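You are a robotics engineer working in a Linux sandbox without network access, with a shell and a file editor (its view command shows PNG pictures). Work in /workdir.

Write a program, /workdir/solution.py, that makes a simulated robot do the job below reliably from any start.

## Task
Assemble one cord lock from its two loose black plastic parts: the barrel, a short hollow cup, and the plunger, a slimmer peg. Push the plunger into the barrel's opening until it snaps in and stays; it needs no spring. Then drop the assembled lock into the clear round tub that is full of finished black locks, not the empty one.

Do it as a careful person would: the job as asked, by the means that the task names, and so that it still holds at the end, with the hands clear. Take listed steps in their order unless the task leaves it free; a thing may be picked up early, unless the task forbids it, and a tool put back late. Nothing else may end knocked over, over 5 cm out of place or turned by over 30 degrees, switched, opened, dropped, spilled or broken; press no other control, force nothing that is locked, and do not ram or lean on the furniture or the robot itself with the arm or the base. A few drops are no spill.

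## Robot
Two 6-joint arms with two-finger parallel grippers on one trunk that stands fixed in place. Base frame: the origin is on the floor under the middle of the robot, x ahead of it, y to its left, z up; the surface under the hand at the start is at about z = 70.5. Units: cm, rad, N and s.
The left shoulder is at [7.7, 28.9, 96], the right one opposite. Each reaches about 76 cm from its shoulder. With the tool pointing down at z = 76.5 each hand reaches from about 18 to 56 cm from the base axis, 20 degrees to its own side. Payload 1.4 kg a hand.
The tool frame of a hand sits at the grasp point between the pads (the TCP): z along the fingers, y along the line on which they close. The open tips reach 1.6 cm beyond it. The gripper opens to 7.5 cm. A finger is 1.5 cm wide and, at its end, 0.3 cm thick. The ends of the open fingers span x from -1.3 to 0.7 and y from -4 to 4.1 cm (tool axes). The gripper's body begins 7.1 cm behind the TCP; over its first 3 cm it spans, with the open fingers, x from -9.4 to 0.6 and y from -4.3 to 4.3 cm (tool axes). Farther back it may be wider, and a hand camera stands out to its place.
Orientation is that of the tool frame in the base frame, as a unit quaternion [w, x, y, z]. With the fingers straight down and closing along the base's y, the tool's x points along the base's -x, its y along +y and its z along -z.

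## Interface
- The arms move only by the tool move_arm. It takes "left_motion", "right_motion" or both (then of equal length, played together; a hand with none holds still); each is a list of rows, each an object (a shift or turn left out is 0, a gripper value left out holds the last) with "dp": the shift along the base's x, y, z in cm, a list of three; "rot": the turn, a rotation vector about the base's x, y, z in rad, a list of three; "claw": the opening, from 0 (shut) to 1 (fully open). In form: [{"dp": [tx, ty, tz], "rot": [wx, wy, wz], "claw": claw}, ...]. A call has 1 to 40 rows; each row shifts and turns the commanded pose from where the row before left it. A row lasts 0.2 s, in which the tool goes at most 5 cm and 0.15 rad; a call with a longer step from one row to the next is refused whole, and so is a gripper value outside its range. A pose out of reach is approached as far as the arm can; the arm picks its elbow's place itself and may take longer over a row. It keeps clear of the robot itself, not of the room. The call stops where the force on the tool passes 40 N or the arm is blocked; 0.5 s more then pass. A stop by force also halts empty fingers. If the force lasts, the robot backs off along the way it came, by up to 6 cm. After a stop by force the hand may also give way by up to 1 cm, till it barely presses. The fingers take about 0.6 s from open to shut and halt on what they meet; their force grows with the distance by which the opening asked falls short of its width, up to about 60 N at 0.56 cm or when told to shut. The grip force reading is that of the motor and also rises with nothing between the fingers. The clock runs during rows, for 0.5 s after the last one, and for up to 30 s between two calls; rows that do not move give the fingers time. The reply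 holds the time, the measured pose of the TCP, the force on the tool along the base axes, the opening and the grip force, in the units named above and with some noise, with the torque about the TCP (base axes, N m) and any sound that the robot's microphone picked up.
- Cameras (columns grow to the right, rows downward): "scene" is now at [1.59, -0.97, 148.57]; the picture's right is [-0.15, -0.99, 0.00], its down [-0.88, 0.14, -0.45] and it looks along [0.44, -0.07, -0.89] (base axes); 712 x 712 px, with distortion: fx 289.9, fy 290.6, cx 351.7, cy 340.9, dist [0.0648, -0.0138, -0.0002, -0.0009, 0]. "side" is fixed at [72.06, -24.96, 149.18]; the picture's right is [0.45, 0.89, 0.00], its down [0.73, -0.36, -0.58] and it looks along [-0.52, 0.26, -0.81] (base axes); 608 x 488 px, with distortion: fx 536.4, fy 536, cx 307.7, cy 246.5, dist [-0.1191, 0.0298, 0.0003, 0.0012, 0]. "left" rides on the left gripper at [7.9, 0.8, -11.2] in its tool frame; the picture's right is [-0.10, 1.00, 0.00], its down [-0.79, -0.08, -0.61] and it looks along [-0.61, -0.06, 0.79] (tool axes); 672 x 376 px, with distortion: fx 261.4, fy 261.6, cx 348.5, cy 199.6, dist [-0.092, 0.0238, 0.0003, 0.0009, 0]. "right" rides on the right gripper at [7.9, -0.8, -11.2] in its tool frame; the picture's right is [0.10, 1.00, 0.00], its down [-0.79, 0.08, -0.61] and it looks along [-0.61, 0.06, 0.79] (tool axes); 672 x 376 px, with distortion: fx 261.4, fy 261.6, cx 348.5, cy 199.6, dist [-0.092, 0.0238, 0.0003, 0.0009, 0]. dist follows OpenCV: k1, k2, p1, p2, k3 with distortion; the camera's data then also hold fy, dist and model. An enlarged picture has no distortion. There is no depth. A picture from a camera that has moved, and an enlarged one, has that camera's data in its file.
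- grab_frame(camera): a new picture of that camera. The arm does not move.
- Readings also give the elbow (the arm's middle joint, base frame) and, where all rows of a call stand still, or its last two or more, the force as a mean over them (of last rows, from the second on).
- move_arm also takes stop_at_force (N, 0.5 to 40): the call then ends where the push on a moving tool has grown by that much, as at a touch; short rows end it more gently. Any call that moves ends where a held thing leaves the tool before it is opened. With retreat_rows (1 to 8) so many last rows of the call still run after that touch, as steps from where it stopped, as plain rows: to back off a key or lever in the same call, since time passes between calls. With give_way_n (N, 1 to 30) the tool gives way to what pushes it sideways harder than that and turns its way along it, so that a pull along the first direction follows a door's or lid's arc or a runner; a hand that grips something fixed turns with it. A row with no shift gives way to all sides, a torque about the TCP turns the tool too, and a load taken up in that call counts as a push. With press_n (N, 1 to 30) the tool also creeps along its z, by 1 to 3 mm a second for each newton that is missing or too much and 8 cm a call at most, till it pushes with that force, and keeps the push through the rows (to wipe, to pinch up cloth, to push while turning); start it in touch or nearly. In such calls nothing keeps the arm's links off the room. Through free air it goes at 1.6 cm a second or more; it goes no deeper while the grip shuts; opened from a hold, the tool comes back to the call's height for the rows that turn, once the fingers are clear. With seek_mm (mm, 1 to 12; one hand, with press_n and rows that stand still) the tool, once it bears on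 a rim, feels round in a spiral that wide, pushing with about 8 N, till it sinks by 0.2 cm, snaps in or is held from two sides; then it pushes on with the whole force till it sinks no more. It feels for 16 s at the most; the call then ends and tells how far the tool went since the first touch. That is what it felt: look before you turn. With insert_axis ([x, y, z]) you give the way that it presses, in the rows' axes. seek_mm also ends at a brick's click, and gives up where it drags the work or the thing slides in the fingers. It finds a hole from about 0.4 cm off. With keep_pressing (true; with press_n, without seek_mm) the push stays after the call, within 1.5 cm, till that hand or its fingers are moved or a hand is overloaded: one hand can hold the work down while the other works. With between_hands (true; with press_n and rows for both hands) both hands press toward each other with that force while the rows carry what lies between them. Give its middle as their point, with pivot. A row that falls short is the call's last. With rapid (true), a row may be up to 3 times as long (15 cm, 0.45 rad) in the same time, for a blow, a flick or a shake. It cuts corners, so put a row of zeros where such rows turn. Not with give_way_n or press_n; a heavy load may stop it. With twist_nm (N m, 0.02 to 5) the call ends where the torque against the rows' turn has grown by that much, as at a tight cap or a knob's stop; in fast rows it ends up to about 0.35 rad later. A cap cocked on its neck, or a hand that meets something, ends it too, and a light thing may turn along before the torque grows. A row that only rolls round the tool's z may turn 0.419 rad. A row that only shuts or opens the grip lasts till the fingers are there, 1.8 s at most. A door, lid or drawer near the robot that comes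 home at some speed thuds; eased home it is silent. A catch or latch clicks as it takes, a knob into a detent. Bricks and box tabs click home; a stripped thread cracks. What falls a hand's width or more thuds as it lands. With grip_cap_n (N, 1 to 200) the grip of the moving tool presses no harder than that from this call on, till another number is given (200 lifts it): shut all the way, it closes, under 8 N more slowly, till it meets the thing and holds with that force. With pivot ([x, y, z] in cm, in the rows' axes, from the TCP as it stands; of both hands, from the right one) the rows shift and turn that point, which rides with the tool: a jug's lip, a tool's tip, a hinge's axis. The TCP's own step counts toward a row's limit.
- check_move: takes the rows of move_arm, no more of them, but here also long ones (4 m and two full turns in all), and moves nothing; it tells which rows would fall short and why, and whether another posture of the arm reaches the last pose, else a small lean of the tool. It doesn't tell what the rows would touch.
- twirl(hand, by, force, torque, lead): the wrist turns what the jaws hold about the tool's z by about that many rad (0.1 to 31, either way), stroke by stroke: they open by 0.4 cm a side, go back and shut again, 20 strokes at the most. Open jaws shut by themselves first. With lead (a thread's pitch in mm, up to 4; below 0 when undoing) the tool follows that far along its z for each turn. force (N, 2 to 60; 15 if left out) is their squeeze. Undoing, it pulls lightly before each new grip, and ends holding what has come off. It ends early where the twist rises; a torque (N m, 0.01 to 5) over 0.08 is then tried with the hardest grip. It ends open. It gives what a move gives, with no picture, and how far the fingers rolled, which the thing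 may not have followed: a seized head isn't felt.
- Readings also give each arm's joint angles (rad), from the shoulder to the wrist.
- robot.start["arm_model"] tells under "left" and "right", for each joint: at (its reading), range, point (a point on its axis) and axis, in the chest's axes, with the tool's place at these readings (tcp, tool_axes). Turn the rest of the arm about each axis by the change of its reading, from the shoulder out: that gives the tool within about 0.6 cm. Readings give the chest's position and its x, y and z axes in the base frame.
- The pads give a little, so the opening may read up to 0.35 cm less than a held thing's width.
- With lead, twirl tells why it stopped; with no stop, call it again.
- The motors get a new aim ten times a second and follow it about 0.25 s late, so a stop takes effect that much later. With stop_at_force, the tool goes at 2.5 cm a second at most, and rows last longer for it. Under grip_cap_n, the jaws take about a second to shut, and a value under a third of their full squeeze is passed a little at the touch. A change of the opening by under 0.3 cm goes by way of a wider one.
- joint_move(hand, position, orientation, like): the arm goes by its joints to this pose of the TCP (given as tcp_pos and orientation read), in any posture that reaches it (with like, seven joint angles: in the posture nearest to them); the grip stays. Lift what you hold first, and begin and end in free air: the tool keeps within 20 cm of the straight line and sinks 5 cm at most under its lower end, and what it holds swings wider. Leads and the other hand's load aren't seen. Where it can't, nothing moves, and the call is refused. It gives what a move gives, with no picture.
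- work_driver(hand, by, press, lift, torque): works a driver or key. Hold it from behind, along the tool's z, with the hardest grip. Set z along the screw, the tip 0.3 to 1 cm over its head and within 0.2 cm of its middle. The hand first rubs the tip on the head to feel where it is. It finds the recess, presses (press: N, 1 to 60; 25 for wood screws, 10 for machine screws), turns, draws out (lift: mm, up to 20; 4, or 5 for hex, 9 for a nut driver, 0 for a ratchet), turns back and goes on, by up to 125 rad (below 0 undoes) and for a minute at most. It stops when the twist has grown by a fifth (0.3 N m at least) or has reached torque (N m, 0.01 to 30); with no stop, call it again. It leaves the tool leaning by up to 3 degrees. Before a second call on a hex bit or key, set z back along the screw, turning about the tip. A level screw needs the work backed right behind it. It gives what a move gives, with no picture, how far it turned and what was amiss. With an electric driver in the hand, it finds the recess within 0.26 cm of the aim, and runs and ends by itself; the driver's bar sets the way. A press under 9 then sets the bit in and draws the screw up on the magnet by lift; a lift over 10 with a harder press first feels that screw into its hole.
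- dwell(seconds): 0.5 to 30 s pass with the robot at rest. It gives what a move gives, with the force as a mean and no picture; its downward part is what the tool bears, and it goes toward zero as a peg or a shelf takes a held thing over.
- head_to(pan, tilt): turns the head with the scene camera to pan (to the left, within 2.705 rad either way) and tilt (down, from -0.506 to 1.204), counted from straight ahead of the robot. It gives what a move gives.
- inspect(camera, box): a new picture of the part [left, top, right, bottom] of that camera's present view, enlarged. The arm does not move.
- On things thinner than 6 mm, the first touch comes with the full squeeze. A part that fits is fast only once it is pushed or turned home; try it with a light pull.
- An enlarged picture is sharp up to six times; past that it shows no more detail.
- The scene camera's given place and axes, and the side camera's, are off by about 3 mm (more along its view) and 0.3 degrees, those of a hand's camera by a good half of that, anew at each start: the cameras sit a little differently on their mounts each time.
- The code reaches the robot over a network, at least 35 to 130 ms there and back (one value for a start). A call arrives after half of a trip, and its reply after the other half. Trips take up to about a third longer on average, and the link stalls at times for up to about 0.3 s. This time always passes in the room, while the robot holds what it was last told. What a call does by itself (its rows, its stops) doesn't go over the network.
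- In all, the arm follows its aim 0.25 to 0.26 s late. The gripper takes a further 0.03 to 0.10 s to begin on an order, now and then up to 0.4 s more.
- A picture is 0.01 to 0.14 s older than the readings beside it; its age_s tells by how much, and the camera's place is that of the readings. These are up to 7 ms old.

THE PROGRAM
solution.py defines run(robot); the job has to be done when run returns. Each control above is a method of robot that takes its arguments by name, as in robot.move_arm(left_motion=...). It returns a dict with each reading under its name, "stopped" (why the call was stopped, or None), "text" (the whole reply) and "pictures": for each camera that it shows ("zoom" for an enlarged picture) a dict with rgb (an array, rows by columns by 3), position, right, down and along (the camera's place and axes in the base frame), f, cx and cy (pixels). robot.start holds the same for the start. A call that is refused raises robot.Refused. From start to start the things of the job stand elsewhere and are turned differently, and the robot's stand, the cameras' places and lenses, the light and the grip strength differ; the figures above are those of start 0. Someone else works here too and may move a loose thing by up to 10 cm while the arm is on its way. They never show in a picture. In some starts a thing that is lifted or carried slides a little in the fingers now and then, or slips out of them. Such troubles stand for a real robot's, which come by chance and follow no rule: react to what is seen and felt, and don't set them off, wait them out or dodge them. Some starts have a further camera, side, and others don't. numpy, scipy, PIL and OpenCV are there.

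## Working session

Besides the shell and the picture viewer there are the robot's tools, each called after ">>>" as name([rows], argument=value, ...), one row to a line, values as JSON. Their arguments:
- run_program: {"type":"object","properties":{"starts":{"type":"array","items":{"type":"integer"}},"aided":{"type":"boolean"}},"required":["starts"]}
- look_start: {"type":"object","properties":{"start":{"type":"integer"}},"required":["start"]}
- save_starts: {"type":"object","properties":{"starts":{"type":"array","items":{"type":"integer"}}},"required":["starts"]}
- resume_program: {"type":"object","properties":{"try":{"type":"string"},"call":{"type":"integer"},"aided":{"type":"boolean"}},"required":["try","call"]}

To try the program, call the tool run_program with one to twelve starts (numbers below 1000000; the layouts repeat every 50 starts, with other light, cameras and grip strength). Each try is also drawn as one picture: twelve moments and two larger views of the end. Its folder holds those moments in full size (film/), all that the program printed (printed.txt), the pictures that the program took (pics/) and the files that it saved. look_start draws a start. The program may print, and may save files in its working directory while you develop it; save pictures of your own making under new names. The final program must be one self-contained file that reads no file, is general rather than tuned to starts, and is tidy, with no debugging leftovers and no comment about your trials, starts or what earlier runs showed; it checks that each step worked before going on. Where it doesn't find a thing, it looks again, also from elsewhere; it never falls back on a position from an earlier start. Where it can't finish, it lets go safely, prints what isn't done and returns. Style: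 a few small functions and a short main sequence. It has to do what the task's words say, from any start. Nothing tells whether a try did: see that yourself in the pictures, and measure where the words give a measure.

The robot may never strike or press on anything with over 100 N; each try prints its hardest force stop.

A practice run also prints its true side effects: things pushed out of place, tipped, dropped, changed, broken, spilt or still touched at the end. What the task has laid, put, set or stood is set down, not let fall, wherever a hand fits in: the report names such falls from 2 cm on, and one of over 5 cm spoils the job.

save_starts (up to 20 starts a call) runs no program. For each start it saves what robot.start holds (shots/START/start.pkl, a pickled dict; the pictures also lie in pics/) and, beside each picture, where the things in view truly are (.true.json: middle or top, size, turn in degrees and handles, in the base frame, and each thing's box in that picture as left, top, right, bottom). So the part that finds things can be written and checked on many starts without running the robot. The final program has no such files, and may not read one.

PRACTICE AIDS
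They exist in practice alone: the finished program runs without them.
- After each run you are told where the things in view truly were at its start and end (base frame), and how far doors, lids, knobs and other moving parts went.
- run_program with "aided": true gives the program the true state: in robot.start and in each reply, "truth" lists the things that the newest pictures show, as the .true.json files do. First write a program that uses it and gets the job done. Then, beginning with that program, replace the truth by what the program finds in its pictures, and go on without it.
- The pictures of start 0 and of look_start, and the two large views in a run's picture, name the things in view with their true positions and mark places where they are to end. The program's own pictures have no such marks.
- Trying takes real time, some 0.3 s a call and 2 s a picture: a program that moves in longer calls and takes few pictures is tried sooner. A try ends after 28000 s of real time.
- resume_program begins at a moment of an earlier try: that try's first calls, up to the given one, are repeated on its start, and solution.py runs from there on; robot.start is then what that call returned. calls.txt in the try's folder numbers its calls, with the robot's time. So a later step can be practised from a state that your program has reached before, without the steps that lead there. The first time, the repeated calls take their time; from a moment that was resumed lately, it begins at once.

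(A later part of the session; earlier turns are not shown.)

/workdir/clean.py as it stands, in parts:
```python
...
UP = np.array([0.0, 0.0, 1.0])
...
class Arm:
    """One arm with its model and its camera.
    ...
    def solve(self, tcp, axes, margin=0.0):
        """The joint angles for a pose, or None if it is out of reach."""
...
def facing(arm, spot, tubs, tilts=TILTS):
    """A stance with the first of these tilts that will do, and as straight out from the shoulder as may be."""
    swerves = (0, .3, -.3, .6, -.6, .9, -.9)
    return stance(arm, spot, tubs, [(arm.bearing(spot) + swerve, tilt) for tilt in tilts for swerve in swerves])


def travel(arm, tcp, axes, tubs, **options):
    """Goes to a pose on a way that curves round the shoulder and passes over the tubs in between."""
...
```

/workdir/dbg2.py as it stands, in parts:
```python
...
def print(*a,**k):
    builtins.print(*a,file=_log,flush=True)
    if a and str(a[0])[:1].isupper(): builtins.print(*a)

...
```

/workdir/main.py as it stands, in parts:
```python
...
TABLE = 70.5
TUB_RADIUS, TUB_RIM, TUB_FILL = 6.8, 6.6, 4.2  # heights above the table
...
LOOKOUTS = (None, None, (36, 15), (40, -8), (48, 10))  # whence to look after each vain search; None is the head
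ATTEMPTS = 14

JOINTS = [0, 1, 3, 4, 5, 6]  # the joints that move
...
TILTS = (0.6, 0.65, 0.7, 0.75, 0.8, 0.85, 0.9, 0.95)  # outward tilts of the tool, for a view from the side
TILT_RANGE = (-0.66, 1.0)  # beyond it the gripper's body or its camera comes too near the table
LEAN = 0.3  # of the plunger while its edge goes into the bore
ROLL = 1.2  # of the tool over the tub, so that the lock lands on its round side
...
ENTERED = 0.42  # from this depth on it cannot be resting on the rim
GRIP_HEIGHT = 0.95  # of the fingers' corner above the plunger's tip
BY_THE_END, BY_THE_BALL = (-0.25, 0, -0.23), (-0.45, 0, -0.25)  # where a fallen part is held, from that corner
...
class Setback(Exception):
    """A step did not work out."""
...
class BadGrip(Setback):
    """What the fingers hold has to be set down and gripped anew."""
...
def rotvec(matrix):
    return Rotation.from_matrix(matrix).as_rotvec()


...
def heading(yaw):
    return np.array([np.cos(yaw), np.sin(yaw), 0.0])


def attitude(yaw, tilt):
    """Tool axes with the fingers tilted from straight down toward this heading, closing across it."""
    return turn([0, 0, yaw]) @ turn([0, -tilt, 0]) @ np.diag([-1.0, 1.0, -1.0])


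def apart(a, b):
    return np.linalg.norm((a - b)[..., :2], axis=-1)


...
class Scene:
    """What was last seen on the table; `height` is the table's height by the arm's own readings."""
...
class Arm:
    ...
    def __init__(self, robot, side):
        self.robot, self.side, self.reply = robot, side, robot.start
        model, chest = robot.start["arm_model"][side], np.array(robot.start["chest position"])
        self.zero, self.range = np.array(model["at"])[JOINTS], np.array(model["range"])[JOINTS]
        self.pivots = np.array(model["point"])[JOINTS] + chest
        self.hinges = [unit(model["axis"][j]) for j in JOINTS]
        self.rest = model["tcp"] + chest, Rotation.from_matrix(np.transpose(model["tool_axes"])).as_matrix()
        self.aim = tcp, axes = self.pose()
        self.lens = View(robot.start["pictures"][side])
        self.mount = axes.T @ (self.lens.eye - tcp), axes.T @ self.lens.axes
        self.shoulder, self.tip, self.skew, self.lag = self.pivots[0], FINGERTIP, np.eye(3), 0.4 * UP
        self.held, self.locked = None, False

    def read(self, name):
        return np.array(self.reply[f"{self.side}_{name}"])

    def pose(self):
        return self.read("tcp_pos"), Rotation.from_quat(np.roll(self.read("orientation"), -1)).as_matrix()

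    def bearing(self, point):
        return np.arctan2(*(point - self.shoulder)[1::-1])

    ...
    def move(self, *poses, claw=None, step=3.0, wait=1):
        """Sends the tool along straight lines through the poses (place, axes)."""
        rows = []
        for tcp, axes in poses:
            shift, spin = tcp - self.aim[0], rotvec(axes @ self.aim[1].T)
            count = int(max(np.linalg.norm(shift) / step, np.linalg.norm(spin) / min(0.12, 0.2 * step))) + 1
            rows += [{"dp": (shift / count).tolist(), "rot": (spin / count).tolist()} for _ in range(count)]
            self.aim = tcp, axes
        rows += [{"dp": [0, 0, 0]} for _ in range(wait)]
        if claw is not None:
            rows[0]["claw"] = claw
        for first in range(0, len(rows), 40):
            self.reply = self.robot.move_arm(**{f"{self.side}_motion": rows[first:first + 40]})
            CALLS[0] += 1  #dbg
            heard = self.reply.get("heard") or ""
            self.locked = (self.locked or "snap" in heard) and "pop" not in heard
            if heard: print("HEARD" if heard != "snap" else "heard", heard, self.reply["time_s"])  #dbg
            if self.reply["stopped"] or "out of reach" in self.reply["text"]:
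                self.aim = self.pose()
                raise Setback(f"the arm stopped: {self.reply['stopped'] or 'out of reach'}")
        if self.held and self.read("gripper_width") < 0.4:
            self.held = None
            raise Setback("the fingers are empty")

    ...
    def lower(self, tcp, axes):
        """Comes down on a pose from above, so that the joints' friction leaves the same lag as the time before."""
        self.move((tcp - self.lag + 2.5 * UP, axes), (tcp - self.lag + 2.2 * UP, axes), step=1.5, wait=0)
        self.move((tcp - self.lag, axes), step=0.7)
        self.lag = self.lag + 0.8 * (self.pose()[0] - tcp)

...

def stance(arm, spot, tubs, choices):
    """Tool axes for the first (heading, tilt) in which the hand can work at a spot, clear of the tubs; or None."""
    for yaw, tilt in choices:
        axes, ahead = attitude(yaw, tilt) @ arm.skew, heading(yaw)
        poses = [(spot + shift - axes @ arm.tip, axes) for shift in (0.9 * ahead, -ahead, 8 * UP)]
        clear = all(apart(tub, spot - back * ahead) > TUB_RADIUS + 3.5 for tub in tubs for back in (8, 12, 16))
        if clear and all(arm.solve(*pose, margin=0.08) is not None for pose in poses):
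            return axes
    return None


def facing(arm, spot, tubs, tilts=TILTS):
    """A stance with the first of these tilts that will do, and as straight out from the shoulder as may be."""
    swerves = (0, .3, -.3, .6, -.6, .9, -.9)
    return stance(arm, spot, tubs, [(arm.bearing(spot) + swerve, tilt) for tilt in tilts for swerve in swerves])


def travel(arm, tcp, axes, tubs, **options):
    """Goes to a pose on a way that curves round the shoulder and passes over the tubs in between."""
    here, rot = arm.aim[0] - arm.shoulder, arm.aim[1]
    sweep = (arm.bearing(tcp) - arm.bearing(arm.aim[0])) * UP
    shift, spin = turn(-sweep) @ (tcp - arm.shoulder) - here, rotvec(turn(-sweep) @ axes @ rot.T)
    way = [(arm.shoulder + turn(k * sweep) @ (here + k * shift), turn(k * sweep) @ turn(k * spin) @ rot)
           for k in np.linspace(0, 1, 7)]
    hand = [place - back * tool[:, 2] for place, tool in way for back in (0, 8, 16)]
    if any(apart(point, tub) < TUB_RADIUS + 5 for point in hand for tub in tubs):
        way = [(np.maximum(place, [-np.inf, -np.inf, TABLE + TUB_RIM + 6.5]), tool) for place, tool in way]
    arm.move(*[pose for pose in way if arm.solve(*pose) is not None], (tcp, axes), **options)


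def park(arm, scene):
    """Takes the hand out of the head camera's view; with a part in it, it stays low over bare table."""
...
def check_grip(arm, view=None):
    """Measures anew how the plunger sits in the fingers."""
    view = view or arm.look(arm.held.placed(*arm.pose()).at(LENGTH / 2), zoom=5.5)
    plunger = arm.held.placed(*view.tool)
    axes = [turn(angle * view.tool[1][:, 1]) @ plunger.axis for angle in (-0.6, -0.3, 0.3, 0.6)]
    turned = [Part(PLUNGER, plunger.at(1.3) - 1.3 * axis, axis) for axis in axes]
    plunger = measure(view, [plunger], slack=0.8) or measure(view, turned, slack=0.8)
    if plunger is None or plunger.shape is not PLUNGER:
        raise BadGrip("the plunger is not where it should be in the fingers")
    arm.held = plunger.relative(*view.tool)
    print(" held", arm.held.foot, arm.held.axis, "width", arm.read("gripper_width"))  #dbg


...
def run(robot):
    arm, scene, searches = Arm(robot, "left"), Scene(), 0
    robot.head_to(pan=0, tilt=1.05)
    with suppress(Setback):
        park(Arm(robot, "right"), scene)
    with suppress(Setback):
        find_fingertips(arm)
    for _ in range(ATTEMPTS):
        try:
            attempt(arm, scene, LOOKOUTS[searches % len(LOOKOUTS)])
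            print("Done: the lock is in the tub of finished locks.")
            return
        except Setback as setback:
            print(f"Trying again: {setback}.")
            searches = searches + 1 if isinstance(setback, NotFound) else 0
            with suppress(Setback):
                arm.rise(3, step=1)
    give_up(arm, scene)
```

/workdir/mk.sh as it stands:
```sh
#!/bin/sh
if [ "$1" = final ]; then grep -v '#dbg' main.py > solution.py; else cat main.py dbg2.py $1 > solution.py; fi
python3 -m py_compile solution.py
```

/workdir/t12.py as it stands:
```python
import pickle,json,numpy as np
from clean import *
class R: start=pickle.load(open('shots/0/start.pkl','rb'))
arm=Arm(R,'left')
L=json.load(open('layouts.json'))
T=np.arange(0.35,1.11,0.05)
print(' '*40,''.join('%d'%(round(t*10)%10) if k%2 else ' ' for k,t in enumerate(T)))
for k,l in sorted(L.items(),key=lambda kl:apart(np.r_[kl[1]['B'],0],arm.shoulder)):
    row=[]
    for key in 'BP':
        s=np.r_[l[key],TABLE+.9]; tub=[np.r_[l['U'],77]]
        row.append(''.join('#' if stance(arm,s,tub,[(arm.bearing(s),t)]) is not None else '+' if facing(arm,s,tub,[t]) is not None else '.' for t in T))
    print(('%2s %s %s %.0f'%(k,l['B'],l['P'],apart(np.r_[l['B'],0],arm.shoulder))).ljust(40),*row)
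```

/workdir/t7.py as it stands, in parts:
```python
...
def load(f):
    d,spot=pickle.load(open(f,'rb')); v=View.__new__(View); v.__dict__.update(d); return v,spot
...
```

View /workdir/v/a.png

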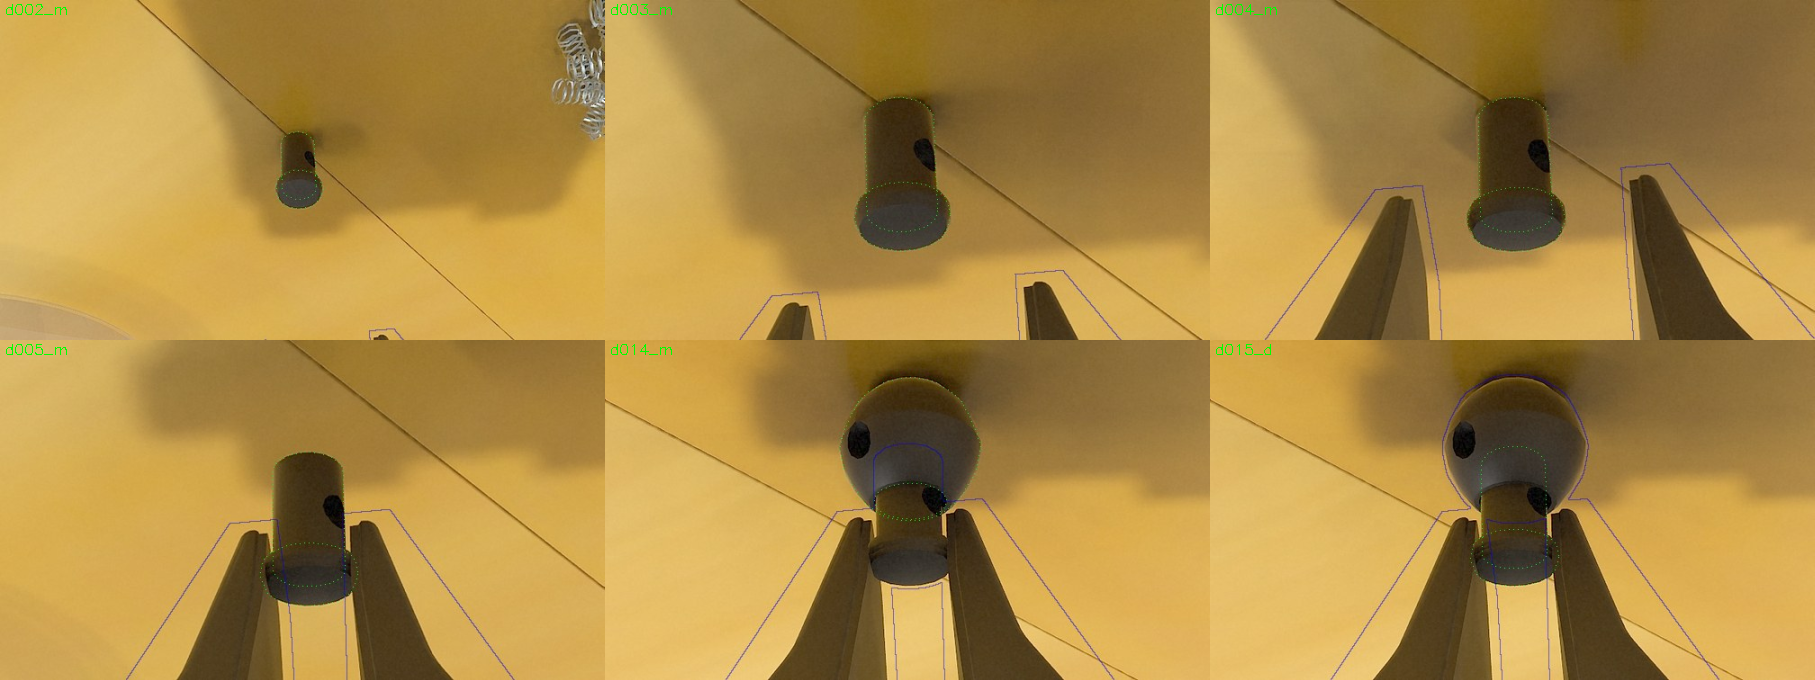

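```bash
cd /workdir && sed -n 1,40p runs/049_start1019/calls.txt | tr '\n' ';'; echo; grep -n "held\|^ m" runs/049_start1019/log.txt | head -12; cat > t13.py <<'E'
import pickle,json,numpy as np
from clean import *
np.set_printoptions(precision=2,suppress=True,linewidth=200)
class R: start=pickle.load(open('shots/19/start.pkl','rb'))
arm=Arm(R,'left'); print(arm.range.T)
spot=np.array([32.55,17.55,71.25]); tubs=[np.array([31.6,-13.7,77]),np.array([56.2,-15.5,77])]
for tilt in (.5,.55,.59,.65):
    axes=facing(arm,spot,tubs,[tilt]); hover=spot+3.5*UP-axes@(arm.tip+[0,0,4])
    print(tilt,hover,arm.solve(hover,axes))
p=np.array([54.7,-1.1,74.5]); a0=facing(arm,p,tubs,[.65]); arm.aim=(p-a0@arm.tip,a0)
def mv(*poses,**o):
    for q in poses: print(q[0],arm.solve(*q))
arm.move=mv
axes=facing(arm,spot,tubs,[.59]); travel(arm,spot+3.5*UP-axes@(arm.tip+[0,0,4]),axes,tubs)
E
python3 t13.py
```

```text
1 1.2 s head_to;2 4.9 s move_arm;3 7.1 s move_arm;4 7.2 s inspect;5 10.8 s move_arm;6 10.9 s grab_frame;7 11.0 s inspect;8 17.6 s move_arm;9 17.7 s inspect;10 22.2 s move_arm;11 22.3 s inspect;12 23.4 s move_arm;13 25.0 s move_arm;14 25.1 s inspect;15 26.3 s move_arm;16 27.1 s move_arm;17 28.0 s move_arm;18 28.8 s move_arm;19 29.6 s move_arm;20 30.4 s move_arm;21 31.2 s move_arm;22 31.3 s inspect;23 32.3 s move_arm;24 32.4 s inspect;25 33.3 s move_arm;26 34.1 s move_arm;27 34.9 s move_arm;28 35.7 s move_arm;29 36.5 s move_arm;30 37.3 s move_arm;31 38.1 s move_arm;32 38.2 s inspect;33 39.1 s move_arm;34 39.9 s move_arm;35 40.7 s move_arm;36 41.5 s move_arm;37 42.3 s move_arm;38 43.1 s move_arm;39 43.9 s move_arm;40 44.7 s move_arm;
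4: m1 1.00 plunger [54.7  -1.1  70.49] [ 1.1  2.1 57.2] score 1.124 margin 0.160
5: m2 0.93 plunger [54.61 -0.95 70.43] [ 0.8  2.4 57.2] score 1.070 
6: m3 0.87 plunger [54.62 -0.85 70.46] [ 0.1  3.1 57.2] score 1.094 
8: m4 0.82 plunger [54.63 -0.78 70.46] [ 0.1  3.4 57.2] score 1.055 
10: m5 0.82 plunger [54.66 -0.78 70.49] [-0.   3.4 57.2] score 1.058 
12: m6 0.86 plunger [54.68 -0.83 70.49] [-0.1  3.4 57.2] score 1.049 
14: m7 0.78 plunger [54.73 -0.82 70.63] [-0.1  3.6 57.2] score 1.044 
16: m8 1.00 plunger [54.51 -0.73 72.87] [ 1.1  2.2 57.2] score 1.130 
17: held [ 0.95 -0.22  2.46] [-0.56  0.01 -0.83] width 0.95
18: m9 1.00 plunger [54.51 -0.74 72.87] [ 1.6  1.8 57.2] score 1.130 
19: held [ 0.96 -0.22  2.46] [-0.57  0.01 -0.82] width 0.95
23: m10 0.00 score 0.000 
[[-2.58 -1.54  0.03 -1.54  0.03 -2.06]
 [ 3.02  2.06  3.05  1.54  3.11  2.06]]
0.5 [30.56 18.49 79.93] [ 0.44  0.04  2.64 -0.04  1.57  0.  ]
0.55 [30.32 18.59 79.81] [ 0.44  0.02  2.7  -0.12  1.57  0.  ]
0.59 [30.14 18.68 79.71] [ 0.44 -0.    2.75 -0.19  1.57  0.  ]
0.65 [29.88 18.8  79.54] [ 0.44 -0.02  2.82 -0.31  1.57  0.  ]
[54.25 -0.81 76.11] [0.57 1.   1.32 0.17 1.57 0.  ]
[50.55  2.89 76.71] [0.55 0.82 1.64 0.04 1.57 0.  ]
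[46.72  6.41 77.31] [ 0.53  0.66  1.91 -0.06  1.57  0.  ]
[42.75  9.76 77.91] [ 0.5   0.51  2.15 -0.14  1.57  0.  ]
[38.67 12.92 78.51] [ 0.48  0.36  2.37 -0.19  1.57  0.  ]
[34.46 15.9  79.11] [ 0.46  0.19  2.56 -0.22  1.57  0.  ]
[30.14 18.68 79.71] [ 0.44 -0.    2.75 -0.19  1.57  0.  ]
[30.14 18.68 79.71] [ 0.44 -0.    2.75 -0.19  1.57  0.  ]
```

```bash
cd /workdir && python3 - <<'E'
s=open('main.py').read()
s=s.replace('''                self.aim = self.pose()
                raise Setback(f"the arm stopped''','''                print("stop", first, len(rows), self.aim[0], self.pose()[0], self.read("joint angles"), self.reply["text"][:500])  #dbg
                self.aim = self.pose()
                raise Setback(f"the arm stopped''')
s=s.replace("GRIP_HEIGHT = 0.95  # of the fingers' corner above the plunger's tip","GRIP_HEIGHT, LOWEST_GRIP = 1.03, 0.82  # of the fingers' corner above the plunger's tip; lower, it would meet the barrel")
s=s.replace('''    print(" held", arm.held.foot, arm.held.axis, "width", arm.read("gripper_width"))  #dbg
''','''    print(" held", arm.held.foot, arm.held.axis, "width", arm.read("gripper_width"), "h %.2f" % ((arm.tip - arm.held.foot) @ arm.held.axis))  #dbg
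    if (arm.tip - arm.held.foot) @ arm.held.axis < LOWEST_GRIP:
        raise BadGrip("the plunger sits too deep in the fingers")
''')
open('main.py','w').write(s)
E
echo "ATTEMPTS=2" > e_a.py; ./mk.sh e_a.py
```

```text
(no output)
```

>>> run_program(starts=[1019], aided=true)

```text
start 1019: the program ran to its end; ended at 108 s after 99 calls; force stops 0; side effects: none; picture: runs/050_start1019/film.png
truly, at the start (base frame, cm): lock barrel middle [33.2, 17.6, 71.2], turned -94.0 degrees; tub of cord locks middle [31.6, -13.7, 73.8], turned -136.0 degrees; empty clear tub middle [56.2, -15.5, 73.8], turned -90.0 degrees; lock plunger middle [54.5, 0.0, 71.2], turned -90.0 degrees; bag of springs middle [35.4, -40.2, 71.7]
truly, at the end (base frame, cm): lock barrel middle [30.0, -10.9, 75.4], turned -124.0 degrees; tub of cord locks middle [31.6, -13.7, 73.8], turned -136.0 degrees; bag of springs middle [35.4, -40.2, 71.7]; tally count key middle [40.6, -62.7, 72.6], slid to -0.0 (shut 0.0, open 0.2); tally counter middle [42.0, -63.5, 71.5], turned -90.0 degrees; kitchen scale tare button middle [56.9, -39.0, 72.4], slid to -0.0 (shut 0.0, open 0.2)
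truly, parts that move: tally count key slides from 0 (shut) to 2 (open) mm: -0 at the start, -0 to -0 on the way, -0 at the end; tally reset key slides from 0 (shut) to 2 (open) mm: -0 at the start, -0 to -0 on the way, -0 at the end; kitchen scale tare button slides from 0 (shut) to 2 (open) mm: -0 at the start, -0 to -0 on the way, -0 at the end; lock spring coils slides from 0 (shut) to 7 (open) mm: 0 at the start, 0 to 0 on the way, 0 at the end
Done: the lock is in the tub of finished locks.
```

```bash
cd /workdir && grep -A6 "^stop" runs/050_start1019/log.txt | cut -c1-700 | head -30
```

```text
(no output)
```

```bash
cd /workdir && cat > e_a.py <<'E'
def run(robot):
    arm, scene = Arm(robot, "left"), Scene()
    park(Arm(robot, "right"), scene)
    arm.move((np.r_[42,24,TABLE+10], attitude(0,.6)))
    said=set()
    for tilt in (0.4,.5,.6,.7,.8,.9,1.0):
        line=''
        for d in (32,30,28,27,26,25,24,23,22,21,20,18):
            tcp=arm.shoulder*[1,1,0]+d*heading(-.4)+(TABLE+9)*UP; axes=attitude(-.4,tilt)
            r=robot.check_move(left_motion=[{'dp':(tcp-arm.aim[0]).tolist(),'rot':rotvec(axes@arm.aim[1].T).tolist()}])
            q=arm.solve(tcp,axes); t=r['text']; ok='short' not in t or 'no row' in t.lower()
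            if t[:25] not in said or (not ok and len(said)<6): said.add(t[:25] if ok else t); print('T',t[:400])
            line+=' %d%s%s'%(d,'#' if ok else '!','None' if q is None else '%.2f/%.2f'%(q[2],q[3]))
        print('L',tilt,line)
E
./mk.sh e_a.py
```

```text
(no output)
```

>>> run_program(starts=[1019], aided=true)

```text
start 1019: the program ran to its end; ended at 14 s after 86 calls; force stops 0; side effects: none; picture: runs/051_start1019/film.png
truly, at the start (base frame, cm): lock barrel middle [33.2, 17.6, 71.2], turned -94.0 degrees; tub of cord locks middle [31.6, -13.7, 73.8], turned -136.0 degrees; empty clear tub middle [56.2, -15.5, 73.8], turned -90.0 degrees; lock plunger middle [54.5, 0.0, 71.2], turned -90.0 degrees; bag of springs middle [35.4, -40.2, 71.7]
truly, at the end (base frame, cm): lock barrel middle [33.2, 17.6, 71.2], turned -94.0 degrees; tub of cord locks middle [31.6, -13.7, 73.8], turned -136.0 degrees; lock plunger middle [54.5, 0.0, 71.2], turned -90.0 degrees; bag of springs middle [35.4, -40.2, 71.7]; tally count key middle [40.6, -62.7, 72.6], slid to -0.0 (shut 0.0, open 0.2); tally counter middle [42.0, -63.5, 71.5], turned -90.0 degrees; empty clear tub middle [56.2, -15.5, 73.8], turned -90.0 degrees; kitchen scale tare button middle [56.9, -39.0, 72.4], slid to -0.0 (shut 0.0, open 0.2)
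truly, parts that move: tally count key slides from 0 (shut) to 2 (open) mm: -0 at the start, -0 to -0 on the way, -0 at the end; tally reset key slides from 0 (shut) to 2 (open) mm: -0 at the start, -0 to -0 on the way, -0 at the end; kitchen scale tare button slides from 0 (shut) to 2 (open) mm: -0 at the start, -0 to -0 on the way, -0 at the end
ad; no clear posture reaches the last pose from here; it does with the tool turned by [0.209, 0.489, 0.0] rad about the base axes)
T left hand would fall short: row 1 (row 1: the arm would meet the robot's body; short by 9.4 cm and 0.244 rad; no clear posture reaches the last pose from here)
L 0.9  32#2.83/-0.81 30#2.91/-0.84 28#2.99/-0.87 27!3.03/-0.88 26!None 25!None 24!None 23!None 22!None 21!None 20!None 18!None
T left hand would fall short: row 1 (row 1: joint 3 at its end (1 is at the shoulder); short by 0.9 cm and 0.035 rad; no clear posture reaches the last pose from here; it does with the tool turned by [-0.122, 0.052, -0.227] rad about the base axes)
T left hand would fall short: row 1 (row 1: joint 3 at its end (1 is at the shoulder); short by 1.7 cm and 0.07 rad; no clear posture reaches the last pose from here; it does with the tool turned by [-0.017, 0.209, -0.157] rad about the base axes)
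T left hand would fall short: row 1 (row 1: the arm would meet the robot's body; short by 2.8 cm and 0.122 rad; no clear posture reaches the last pose from here; it does with the tool turned by [-0.262, 0.105, -0.436] rad about the base axes)
T left hand would fall short: row 1 (row 1: the arm can't take that pose from this posture; short by 3.7 cm and 0.14 rad; no clear posture reaches the last pose from here; it does with the tool turned by [-0.262, 0.105, -0.436] rad about the base axes)
T left hand would fall short: row 1 (row 1: the arm would meet the robot's body; short by 4.7 cm and 0.175 rad; no clear posture reaches the last pose from here; it does with the tool turned by [-0.262, 0.105, -0.436] rad about the base axes)
T left hand would fall short: row 1 (row 1: the arm would meet the robot's body; short by 5.7 cm and 0.209 rad; no clear posture reaches the last pose from here; it does with the tool turned by [-0.262, 0.105, -0.436] rad about the base axes)
T left hand would fall short: row 1 (row 1: the arm would meet the robot's body; short by 6.7 cm and 0.227 rad; no clear posture reaches the last pose from here)
T left hand would fall short: row 1 (row 1: the arm would meet the robot's body; short by 7.6 cm and 0.244 rad; no clear posture reaches the last pose from here)
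T left hand would fall short: row 1 (row 1: the arm would meet the robot's body; short by 9.5 cm and 0.279 rad; no clear posture reaches the last pose from here)
L 1.0  32#2.91/-1.08 30#2.99/-1.14 28#None 27!None 26!None 25!None 24!None 23!None 22!None 21!None 20!None 18!None
```

```bash
cd /workdir && grep "^L" runs/051_start1019/log.txt; grep "^T" runs/051_start1019/log.txt | head -5 | cut -c1-220; grep -n "move_arm" runs/049_start1019/calls.txt | sed -n 30,45p | tr '\n' ';'; grep -n "grab_frame" runs/049_start1019/calls.txt | head -4; grep -n "^ m1[0-9]\|Trying\|held" runs/049_start1019/log.txt | head -12; ls runs/049_start1019/film
```

```text
L 0.4  32#2.34/0.13 30#2.42/0.11 28#2.50/0.09 27#2.54/0.09 26#2.58/0.08 25#2.62/0.08 24#2.66/0.08 23!2.70/0.08 22!2.74/0.08 21!2.77/0.09 20!2.81/0.10 18!2.88/0.13
L 0.5  32#2.45/-0.02 30#2.53/-0.04 28#2.61/-0.06 27#2.65/-0.06 26#2.68/-0.06 25!2.72/-0.06 24!2.76/-0.06 23!2.80/-0.06 22!2.83/-0.05 21!2.87/-0.03 20!2.90/-0.02 18!2.97/0.04
L 0.6  32#2.55/-0.19 30#2.63/-0.21 28#2.71/-0.22 27#2.75/-0.22 26!2.78/-0.22 25!2.82/-0.22 24!2.86/-0.21 23!2.89/-0.20 22!2.93/-0.19 21!2.96/-0.17 20!3.00/-0.14 18!None
L 0.7  32#2.65/-0.37 30#2.73/-0.39 28#2.81/-0.40 27#2.85/-0.40 26!2.88/-0.40 25!2.92/-0.40 24!2.96/-0.39 23!2.99/-0.37 22!3.03/-0.35 21!None 20!None 18!None
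L 0.8  32#2.75/-0.58 30#2.82/-0.60 28#2.90/-0.61 27#2.94/-0.61 26!2.98/-0.61 25!3.02/-0.61 24!3.05/-0.60 23!None 22!None 21!None 20!None 18!None
L 0.9  32#2.83/-0.81 30#2.91/-0.84 28#2.99/-0.87 27!3.03/-0.88 26!None 25!None 24!None 23!None 22!None 21!None 20!None 18!None
L 1.0  32#2.91/-1.08 30#2.99/-1.14 28#None 27!None 26!None 25!None 24!None 23!None 22!None 21!None 20!None 18!None
T every row is in reach
T left hand would fall short: row 1 (row 1: the arm would meet the robot's body; short by 1.1 cm and 0.035 rad; no clear posture reaches the last pose from here; it does with the tool turned by [-0.227, 0.087, -0.105] ra
T left hand would fall short: row 1 (row 1: the arm would meet the robot's body; short by 2.5 cm and 0.07 rad; no clear posture reaches the last pose from here; it does with the tool turned by [-0.087, 0.244, -0.07] rad 
T left hand would fall short: row 1 (row 1: the arm would meet the robot's body; short by 3.8 cm and 0.105 rad; no clear posture reaches the last pose from here; it does with the tool turned by [-0.087, 0.244, -0.07] rad
T left hand would fall short: row 1 (row 1: the arm would meet the robot's body; short by 5.1 cm and 0.122 rad; no clear posture reaches the last pose from here; it does with the tool turned by [-0.087, 0.244, -0.07] rad
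40:40 44.7 s move_arm;41:41 45.5 s move_arm;42:42 46.3 s move_arm;43:43 47.2 s move_arm;45:45 49.4 s move_arm;46:46 50.8 s move_arm;49:49 54.3 s move_arm;50:50 55.9 s move_arm;51:51 59.5 s move_arm;56:56 63.4 s move_arm;57:57 65.0 s move_arm;58:58 68.7 s move_arm;63:63 72.6 s move_arm;64:64 74.2 s move_arm;65:65 77.9 s move_arm;70:70 81.8 s move_arm;6:6 10.9 s grab_frame
52:52 59.6 s grab_frame
59:59 68.8 s grab_frame
66:66 78.0 s grab_frame
17: held [ 0.95 -0.22  2.46] [-0.56  0.01 -0.83] width 0.95
19: held [ 0.96 -0.22  2.46] [-0.57  0.01 -0.82] width 0.95
20:Trying again: the arm stopped: out of reach.
23: m10 0.00 score 0.000 
24: m11 1.00 plunger [48.94 31.29 75.16] [-0.4  1.  57.3] score 1.139 
25: held [ 0.96 -0.22  2.45] [-0.57  0.01 -0.82] width 0.95
26:Trying again: the arm stopped: out of reach.
29: m12 0.00 score 0.000 
30: m13 1.00 plunger [48.65 30.97 74.98] [ 0.4  0.7 57.3] score 1.140 
31: held [ 0.97 -0.22  2.45] [-0.58  0.01 -0.82] width 0.95
32:Trying again: the arm stopped: out of reach.
35: m14 0.00 score 0.000 
00_0s.png
01_23s.png
02_40s.png
03_60s.png
04_74s.png
05_93s.png
06_105s.png
07_123s.png
08_139s.png
09_157s.png
10_177s.png
11_202s.png
```

```bash
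cd /workdir && cat > e_a.py <<'E'
def run(robot):
    arm, scene = Arm(robot, "left"), Scene()
    park(Arm(robot, "right"), scene)
    arm.move((np.r_[42,24,TABLE+10], attitude(0,.6)))
    def ok(b,d,h,sw,tilt):
        tcp=arm.shoulder*[1,1,0]+d*heading(b)+(TABLE+h)*UP; axes=attitude(b+sw,tilt)
        r=robot.check_move(left_motion=[{'dp':(tcp-arm.aim[0]).tolist(),'rot':rotvec(axes@arm.aim[1].T).tolist()}])
        return 'every row' in r['text']
    for b,h,sw in [(-.4,4,0),(-.4,7,0),(-.4,13,0),(-.7,4,0),(-.7,9,0),(-.2,4,0),(-.2,9,0),(0.1,9,0),(-.4,4,.6),(-.4,9,.6),(-.4,4,-.6),(-.4,9,-.6),(-.4,9,-1.2),(-.4,9,1.2)]:
        line=''
        for tilt in (0.4,.6,.9):
            lo,hi=16,32
            for _ in range(5):
                d=(lo+hi)/2
                if ok(b,d,h,sw,tilt): hi=d
                else: lo=d
            line+=' %.1f'%hi
        print('L',b,h,sw,line)
E
./mk.sh e_a.py
```

```text
(no output)
```

>>> run_program(starts=[1019], aided=true)

```text
start 1019: the program ran to its end; ended at 26 s after 212 calls; force stops 0; side effects: none; picture: runs/052_start1019/film.png
truly, at the start (base frame, cm): lock barrel middle [33.2, 17.6, 71.2], turned -94.0 degrees; tub of cord locks middle [31.6, -13.7, 73.8], turned -136.0 degrees; empty clear tub middle [56.2, -15.5, 73.8], turned -90.0 degrees; lock plunger middle [54.5, 0.0, 71.2], turned -90.0 degrees; bag of springs middle [35.4, -40.2, 71.7]
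truly, at the end (base frame, cm): lock barrel middle [33.2, 17.6, 71.2], turned -94.0 degrees; tub of cord locks middle [31.6, -13.7, 73.8], turned -136.0 degrees; lock plunger middle [54.5, 0.0, 71.2], turned -90.0 degrees; bag of springs middle [35.4, -40.2, 71.7]; tally count key middle [40.6, -62.7, 72.6], slid to -0.0 (shut 0.0, open 0.2); tally counter middle [42.0, -63.5, 71.5], turned -90.0 degrees; empty clear tub middle [56.2, -15.5, 73.8], turned -90.0 degrees; kitchen scale tare button middle [56.9, -39.0, 72.4], slid to -0.0 (shut 0.0, open 0.2)
truly, parts that move: tally count key slides from 0 (shut) to 2 (open) mm: -0 at the start, -0 to -0 on the way, -0 at the end; tally reset key slides from 0 (shut) to 2 (open) mm: -0 at the start, -0 to -0 on the way, -0 at the end; kitchen scale tare button slides from 0 (shut) to 2 (open) mm: -0 at the start, -0 to -0 on the way, -0 at the end
L -0.4 4 0  25.5 26.5 26.0
L -0.4 7 0  25.5 26.5 27.5
L -0.4 13 0  19.5 20.0 27.5
L -0.7 4 0  28.0 29.0 26.0
L -0.7 9 0  26.0 29.0 30.0
L -0.2 4 0  25.0 26.0 25.5
L -0.2 9 0  23.0 26.0 26.5
L 0.1 9 0  23.0 26.0 26.5
L -0.4 4 0.6  26.5 28.0 24.5
L -0.4 9 0.6  24.5 28.0 28.5
L -0.4 4 -0.6  19.5 20.5 21.0
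L -0.4 9 -0.6  18.5 20.5 21.0
L -0.4 9 -1.2  18.0 18.0 18.0
L -0.4 9 1.2  21.5 24.5 25.0
```

```bash
cd /workdir && python3 - <<'E'
s=open('main.py').read()
old=s[s.index("def stance("):s.index("def travel(")]
new='''def stance(arm, spot, tubs, choices):
    """Tool axes for the first (heading, tilt) in which the hand can work at a spot, clear of tubs and trunk; or None."""
    for yaw, tilt in choices:
        axes, ahead = attitude(yaw, tilt) @ arm.skew, heading(yaw)
        places = spot - axes @ arm.tip + [0.9 * ahead, -ahead, 3.5 * UP - 4 * axes[:, 2], 8 * UP]
        clear = all(apart(tub, spot - back * ahead) > TUB_RADIUS + 3.5 for tub in tubs for back in (8, 12, 16))
        clear = clear and (places + axes @ arm.mount[0])[:, 0].min() > TRUNK
        if clear and all(arm.solve(place, axes, margin=0.08) is not None for place in places):
            return axes
    return None


def facing(arm, spot, tubs, tilts=TILTS):
    """A stance with the first of these tilts that will do, and as near the arm's favoured swerve as may be."""
    swerves = sorted((0, .3, -.3, .6, -.6, .9, -.9), key=lambda swerve: abs(swerve - arm.swerve))
    return stance(arm, spot, tubs, [(arm.bearing(spot) + swerve, tilt) for tilt in tilts for swerve in swerves])


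'''
s=s.replace(old,new)
s=s.replace("LEAN = 0.3  #","TRUNK = 21.5  # the hand's camera stays ahead of this x\nLEAN = 0.3  #")
s=s.replace("        self.held, self.locked = None, False\n","        self.held, self.locked, self.swerve = None, False, 0\n")
s=s.replace('''    for _ in range(ATTEMPTS):
        try:
''','''    for arm.swerve in SWERVES:
        try:
''')
s=s.replace("ATTEMPTS = 14\n","SWERVES = (0, 0, 0, -0.3, 0.3) * 3  # for each attempt, the hand's heading beside straight out from the shoulder\n")
open('main.py','w').write(s)
E
cat > e_a.py <<'E'
import json,fcntl
with open('/workdir/todo.json','r+') as _f:
    fcntl.flock(_f,fcntl.LOCK_EX); _t=json.load(_f); SW=_t.pop(0); _f.seek(0); _f.truncate(); json.dump(_t,_f)
print('SWERVE',SW); SWERVES=(SW,)*4
E
echo "[-0.3,0.3,-0.6,0.6,-0.3,-0.9]" > todo.json; ./mk.sh e_a.py; ./mk.sh final; cp solution.py clean.py; ./mk.sh e_a.py; python3 t12.py | head -8
```

```text
                                          4 5 6 7 8 9 0 1
19 [33.2, 17.6] [54.5, 0.0] 30           #+++++++++++++++ .###############
 9 [36.0, 9.6] [59.5, -5.0] 36           #############+++ ......##########
12 [34.3, 6.9] [59.5, 0.0] 37            #########+++++++ ....############
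 4 [36.3, 8.5] [54.5, 0.0] 37            ##############++ .###############
21 [38.1, 10.9] [54.5, -5.0] 37          ##############++ ...#############
17 [42.4, 20.0] [59.5, 0.0] 38           ##############++ ....############
 0 [37.7, 8.3] [54.5, 0.0] 38            ##############++ .###############
```

>>> run_program(starts=[2019,2009,2012,2021,2017,2004], aided=true)

```text
start 2019: the program ran to its end; ended at 87 s after 75 calls; force stops 0; side effects: none; picture: runs/053_start2019/film.png
truly, at the start (base frame, cm): lock barrel middle [33.2, 17.6, 71.2], turned -94.0 degrees; tub of cord locks middle [31.6, -13.7, 73.8], turned -136.0 degrees; empty clear tub middle [56.2, -15.5, 73.8], turned -90.0 degrees; lock plunger middle [54.5, 0.0, 71.2], turned -90.0 degrees; bag of springs middle [35.4, -40.2, 71.7]; kitchen scale tare button middle [56.9, -39.0, 72.4], slid to -0.0 (shut 0.0, open 0.2)
truly, at the end (base frame, cm): lock barrel middle [30.0, -11.0, 75.0], turned 178.0 degrees; tub of cord locks middle [31.6, -13.7, 73.8], turned -136.0 degrees; bag of springs middle [35.4, -40.2, 71.7]; tally count key middle [40.6, -62.7, 72.6], slid to -0.0 (shut 0.0, open 0.2); tally counter middle [42.0, -63.5, 71.5], turned -90.0 degrees; kitchen scale tare button middle [56.9, -39.0, 72.4], slid to -0.0 (shut 0.0, open 0.2)
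truly, parts that move: kitchen scale tare button slides from 0 (shut) to 2 (open) mm: -0 at the start, -0 to -0 on the way, -0 at the end; tally count key slides from 0 (shut) to 2 (open) mm: -0 at the start, -0 to -0 on the way, -0 at the end; tally reset key slides from 0 (shut) to 2 (open) mm: -0 at the start, -0 to -0 on the way, -0 at the end; lock spring coils slides from 0 (shut) to 7 (open) mm: 0 at the start, 0 to 0 on the way, 0 at the end
SWERVE -0.3
Done: the lock is in the tub of finished locks.

start 2009: the program ran to its end; ended at 98 s after 45 calls; force stops 0; side effects: none; picture: runs/053_start2009/film.png
truly, at the start (base frame, cm): lock barrel middle [36.0, 9.6, 71.2], turned -129.0 degrees; tub of cord locks middle [38.6, -12.1, 73.8], turned 90.0 degrees; bag of springs middle [40.4, -45.2, 71.7]; empty clear tub middle [61.2, -20.5, 73.8], turned -90.0 degrees; lock plunger middle [59.5, -5.0, 71.2], turned -90.0 degrees; kitchen scale tare button middle [61.9, -44.0, 72.4], slid to -0.0 (shut 0.0, open 0.2)
truly, at the end (base frame, cm): lock barrel middle [36.0, 9.6, 71.2], turned -129.0 degrees; tub of cord locks middle [38.6, -12.1, 73.8], turned 90.0 degrees; bag of springs middle [40.4, -45.2, 71.7]; tally count key middle [45.6, -67.7, 72.6], slid to -0.0 (shut 0.0, open 0.2); tally counter middle [47.0, -68.5, 71.5], turned -90.0 degrees
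truly, parts that move: kitchen scale tare button slides from 0 (shut) to 2 (open) mm: -0 at the start, -0 to -0 on the way, -0 at the end; tally count key slides from 0 (shut) to 2 (open) mm: -0 at the start, -0 to -0 on the way, -0 at the end; tally reset key slides from 0 (shut) to 2 (open) mm: -0 at the start, -0 to -0 on the way, -0 at the end; lock spring coils slides from 0 (shut) to 7 (open) mm: 0 at the start, 0 to 0 on the way, 0 at the end
SWERVE -0.6
Trying again: the part has gone from under the fingers.
Trying again: the arm stopped: out of reach.
Trying again: the part has gone from under the fingers.
Trying again: the arm stopped: out of reach.
Not done: no lock is assembled or in the tub.

start 2012: the program ran to its end; ended at 84 s after 75 calls; force stops 0; side effects: none; picture: runs/053_start2012/film.png
truly, at the start (base frame, cm): lock barrel middle [34.3, 6.9, 71.2], turned -176.0 degrees; tub of cord locks middle [35.0, -11.9, 73.8], turned -75.0 degrees; bag of springs middle [40.4, -40.2, 71.7]; empty clear tub middle [61.2, -15.5, 73.8], turned -90.0 degrees; lock plunger middle [59.5, 0.0, 71.2], turned -90.0 degrees; kitchen scale tare button middle [61.9, -39.0, 72.4], slid to -0.0 (shut 0.0, open 0.2)
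truly, at the end (base frame, cm): lock barrel middle [33.5, -8.8, 75.3], turned 100.0 degrees; tub of cord locks middle [35.0, -11.9, 73.8], turned -75.0 degrees; bag of springs middle [40.4, -40.2, 71.7]; tally count key middle [45.6, -62.7, 72.6], slid to -0.0 (shut 0.0, open 0.2); tally counter middle [47.0, -63.5, 71.5], turned -90.0 degrees
truly, parts that move: kitchen scale tare button slides from 0 (shut) to 2 (open) mm: -0 at the start, -0 to -0 on the way, -0 at the end; tally count key slides from 0 (shut) to 2 (open) mm: -0 at the start, -0 to -0 on the way, -0 at the end; tally reset key slides from 0 (shut) to 2 (open) mm: -0 at the start, -0 to -0 on the way, -0 at the end; lock spring coils slides from 0 (shut) to 7 (open) mm: 0 at the start, 0 to 0 on the way, 0 at the end
SWERVE -0.3
Done: the lock is in the tub of finished locks.

start 2021: the program ran to its end; ended at 324 s after 316 calls; force stops 0; side effects: none; picture: runs/053_start2021/film.png
truly, at the start (base frame, cm): lock barrel middle [38.1, 10.9, 71.2], turned 77.0 degrees; tub of cord locks middle [40.0, -15.7, 73.8], turned -91.0 degrees; empty clear tub middle [56.2, -20.5, 73.8], turned -90.0 degrees; lock plunger middle [54.5, -5.0, 71.2], turned -90.0 degrees; bag of springs middle [35.4, -45.2, 71.7]
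truly, at the end (base frame, cm): lock barrel middle [45.2, 33.3, 71.2], turned 170.0 degrees; tub of cord locks middle [40.0, -15.7, 73.8], turned -91.0 degrees; bag of springs middle [35.4, -45.2, 71.7]; tally count key middle [40.6, -67.7, 72.6], slid to -0.0 (shut 0.0, open 0.2); lock plunger middle [45.2, 33.3, 72.1], turned 51.0 degrees; tally counter middle [42.0, -68.5, 71.5], turned -90.0 degrees; kitchen scale tare button middle [56.9, -44.0, 72.4], slid to -0.0 (shut 0.0, open 0.2)
truly, parts that move: tally count key slides from 0 (shut) to 2 (open) mm: -0 at the start, -0 to -0 on the way, -0 at the end; tally reset key slides from 0 (shut) to 2 (open) mm: -0 at the start, -0 to -0 on the way, -0 at the end; kitchen scale tare button slides from 0 (shut) to 2 (open) mm: -0 at the start, -0 to -0 on the way, -0 at the end; lock spring coils slides from 0 (shut) to 7 (open) mm: 0 at the start, 0 to 0 on the way, 0 at the end
SWERVE -0.9
MISS 0.06
Trying again: the barrel has gone from under the plunger.
Set down [ 0.54  2.01 -0.93] 0.540252413769176 [48.9  28.95 71.5 ] [ 0.52  0.11 -0.85]
Set down [-0.26  1.21 -1.73] -0.2630494137717152 [38.85 27.   71.5 ] [-0.24 -0.05 -0.97]
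Trying again: the barrel has fallen over.
MISS 0.06
Trying again: the arm stopped: out of reach.
Trying again: the arm stopped: out of reach.
Set down [ 0.62  2.09 -0.85] 0.6152105203326537 [44.1  33.45 71.5 ] [ 0.57  0.12 -0.81]
Not done: the lock is not known to be in the tub.

start 2017: the program ran to its end; ended at 115 s after 119 calls; force stops 0; side effects: none; picture: runs/053_start2017/film.png
truly, at the start (base frame, cm): lock barrel middle [42.4, 20.0, 71.2], turned 0.0 degrees; tub of cord locks middle [45.8, -20.7, 73.8], turned -176.0 degrees; lock plunger middle [59.5, 0.0, 71.2], turned -90.0 degrees
truly, at the end (base frame, cm): lock barrel middle [44.6, -18.2, 75.2], turned -79.0 degrees; tub of cord locks middle [45.8, -20.7, 73.8], turned -176.0 degrees; bag of springs middle [40.4, -40.2, 71.7]; tally count key middle [45.6, -62.7, 72.6], slid to -0.0 (shut 0.0, open 0.2); tally reset key middle [46.8, -64.9, 72.6], slid to -0.0 (shut 0.0, open 0.2); tally counter middle [47.0, -63.5, 71.5], turned -90.0 degrees; lock plunger middle [44.1, -18.4, 75.8], turned -160.0 degrees
truly, parts that move: tally count key slides from 0 (shut) to 2 (open) mm: -0 at the start, -0 to -0 on the way, -0 at the end; tally reset key slides from 0 (shut) to 2 (open) mm: -0 at the start, -0 to -0 on the way, -0 at the end; lock spring coils slides from 0 (shut) to 7 (open) mm: 0 at the start, 0 to 0 on the way, 0 at the end; kitchen scale tare button slides from 0 (shut) to 2 (open) mm: -0 at the start, -0 to -0 on the way, -0 at the end
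SWERVE 0.3
Done: the lock is in the tub of finished locks.

start 2004: the program ran to its end; ended at 83 s after 70 calls; force stops 0; side effects: none; picture: runs/053_start2004/film.png
truly, at the start (base frame, cm): lock barrel middle [36.3, 8.5, 71.2], turned -168.0 degrees; tub of cord locks middle [31.3, -12.5, 73.8], turned -119.0 degrees; lock plunger middle [54.5, 0.0, 71.2], turned -90.0 degrees; bag of springs middle [35.4, -40.2, 71.7]; empty clear tub middle [56.2, -15.5, 73.8], turned -90.0 degrees
truly, at the end (base frame, cm): lock barrel middle [31.5, -11.3, 75.5], turned 95.0 degrees; tub of cord locks middle [31.3, -12.5, 73.8], turned -119.0 degrees; bag of springs middle [35.4, -40.2, 71.7]; tally count key middle [40.6, -62.7, 72.6], slid to -0.0 (shut 0.0, open 0.2); tally counter middle [42.0, -63.5, 71.5], turned -90.0 degrees; kitchen scale tare button middle [56.9, -39.0, 72.4], slid to -0.0 (shut 0.0, open 0.2); lock plunger middle [31.2, -11.6, 76.3], turned 143.0 degrees
truly, parts that move: tally count key slides from 0 (shut) to 2 (open) mm: -0 at the start, -0 to -0 on the way, -0 at the end; tally reset key slides from 0 (shut) to 2 (open) mm: -0 at the start, -0 to -0 on the way, -0 at the end; kitchen scale tare button slides from 0 (shut) to 2 (open) mm: -0 at the start, -0 to -0 on the way, -0 at the end; lock spring coils slides from 0 (shut) to 7 (open) mm: 0 at the start, 0 to 0 on the way, 0 at the end
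SWERVE 0.6
Done: the lock is in the tub of finished locks.
```

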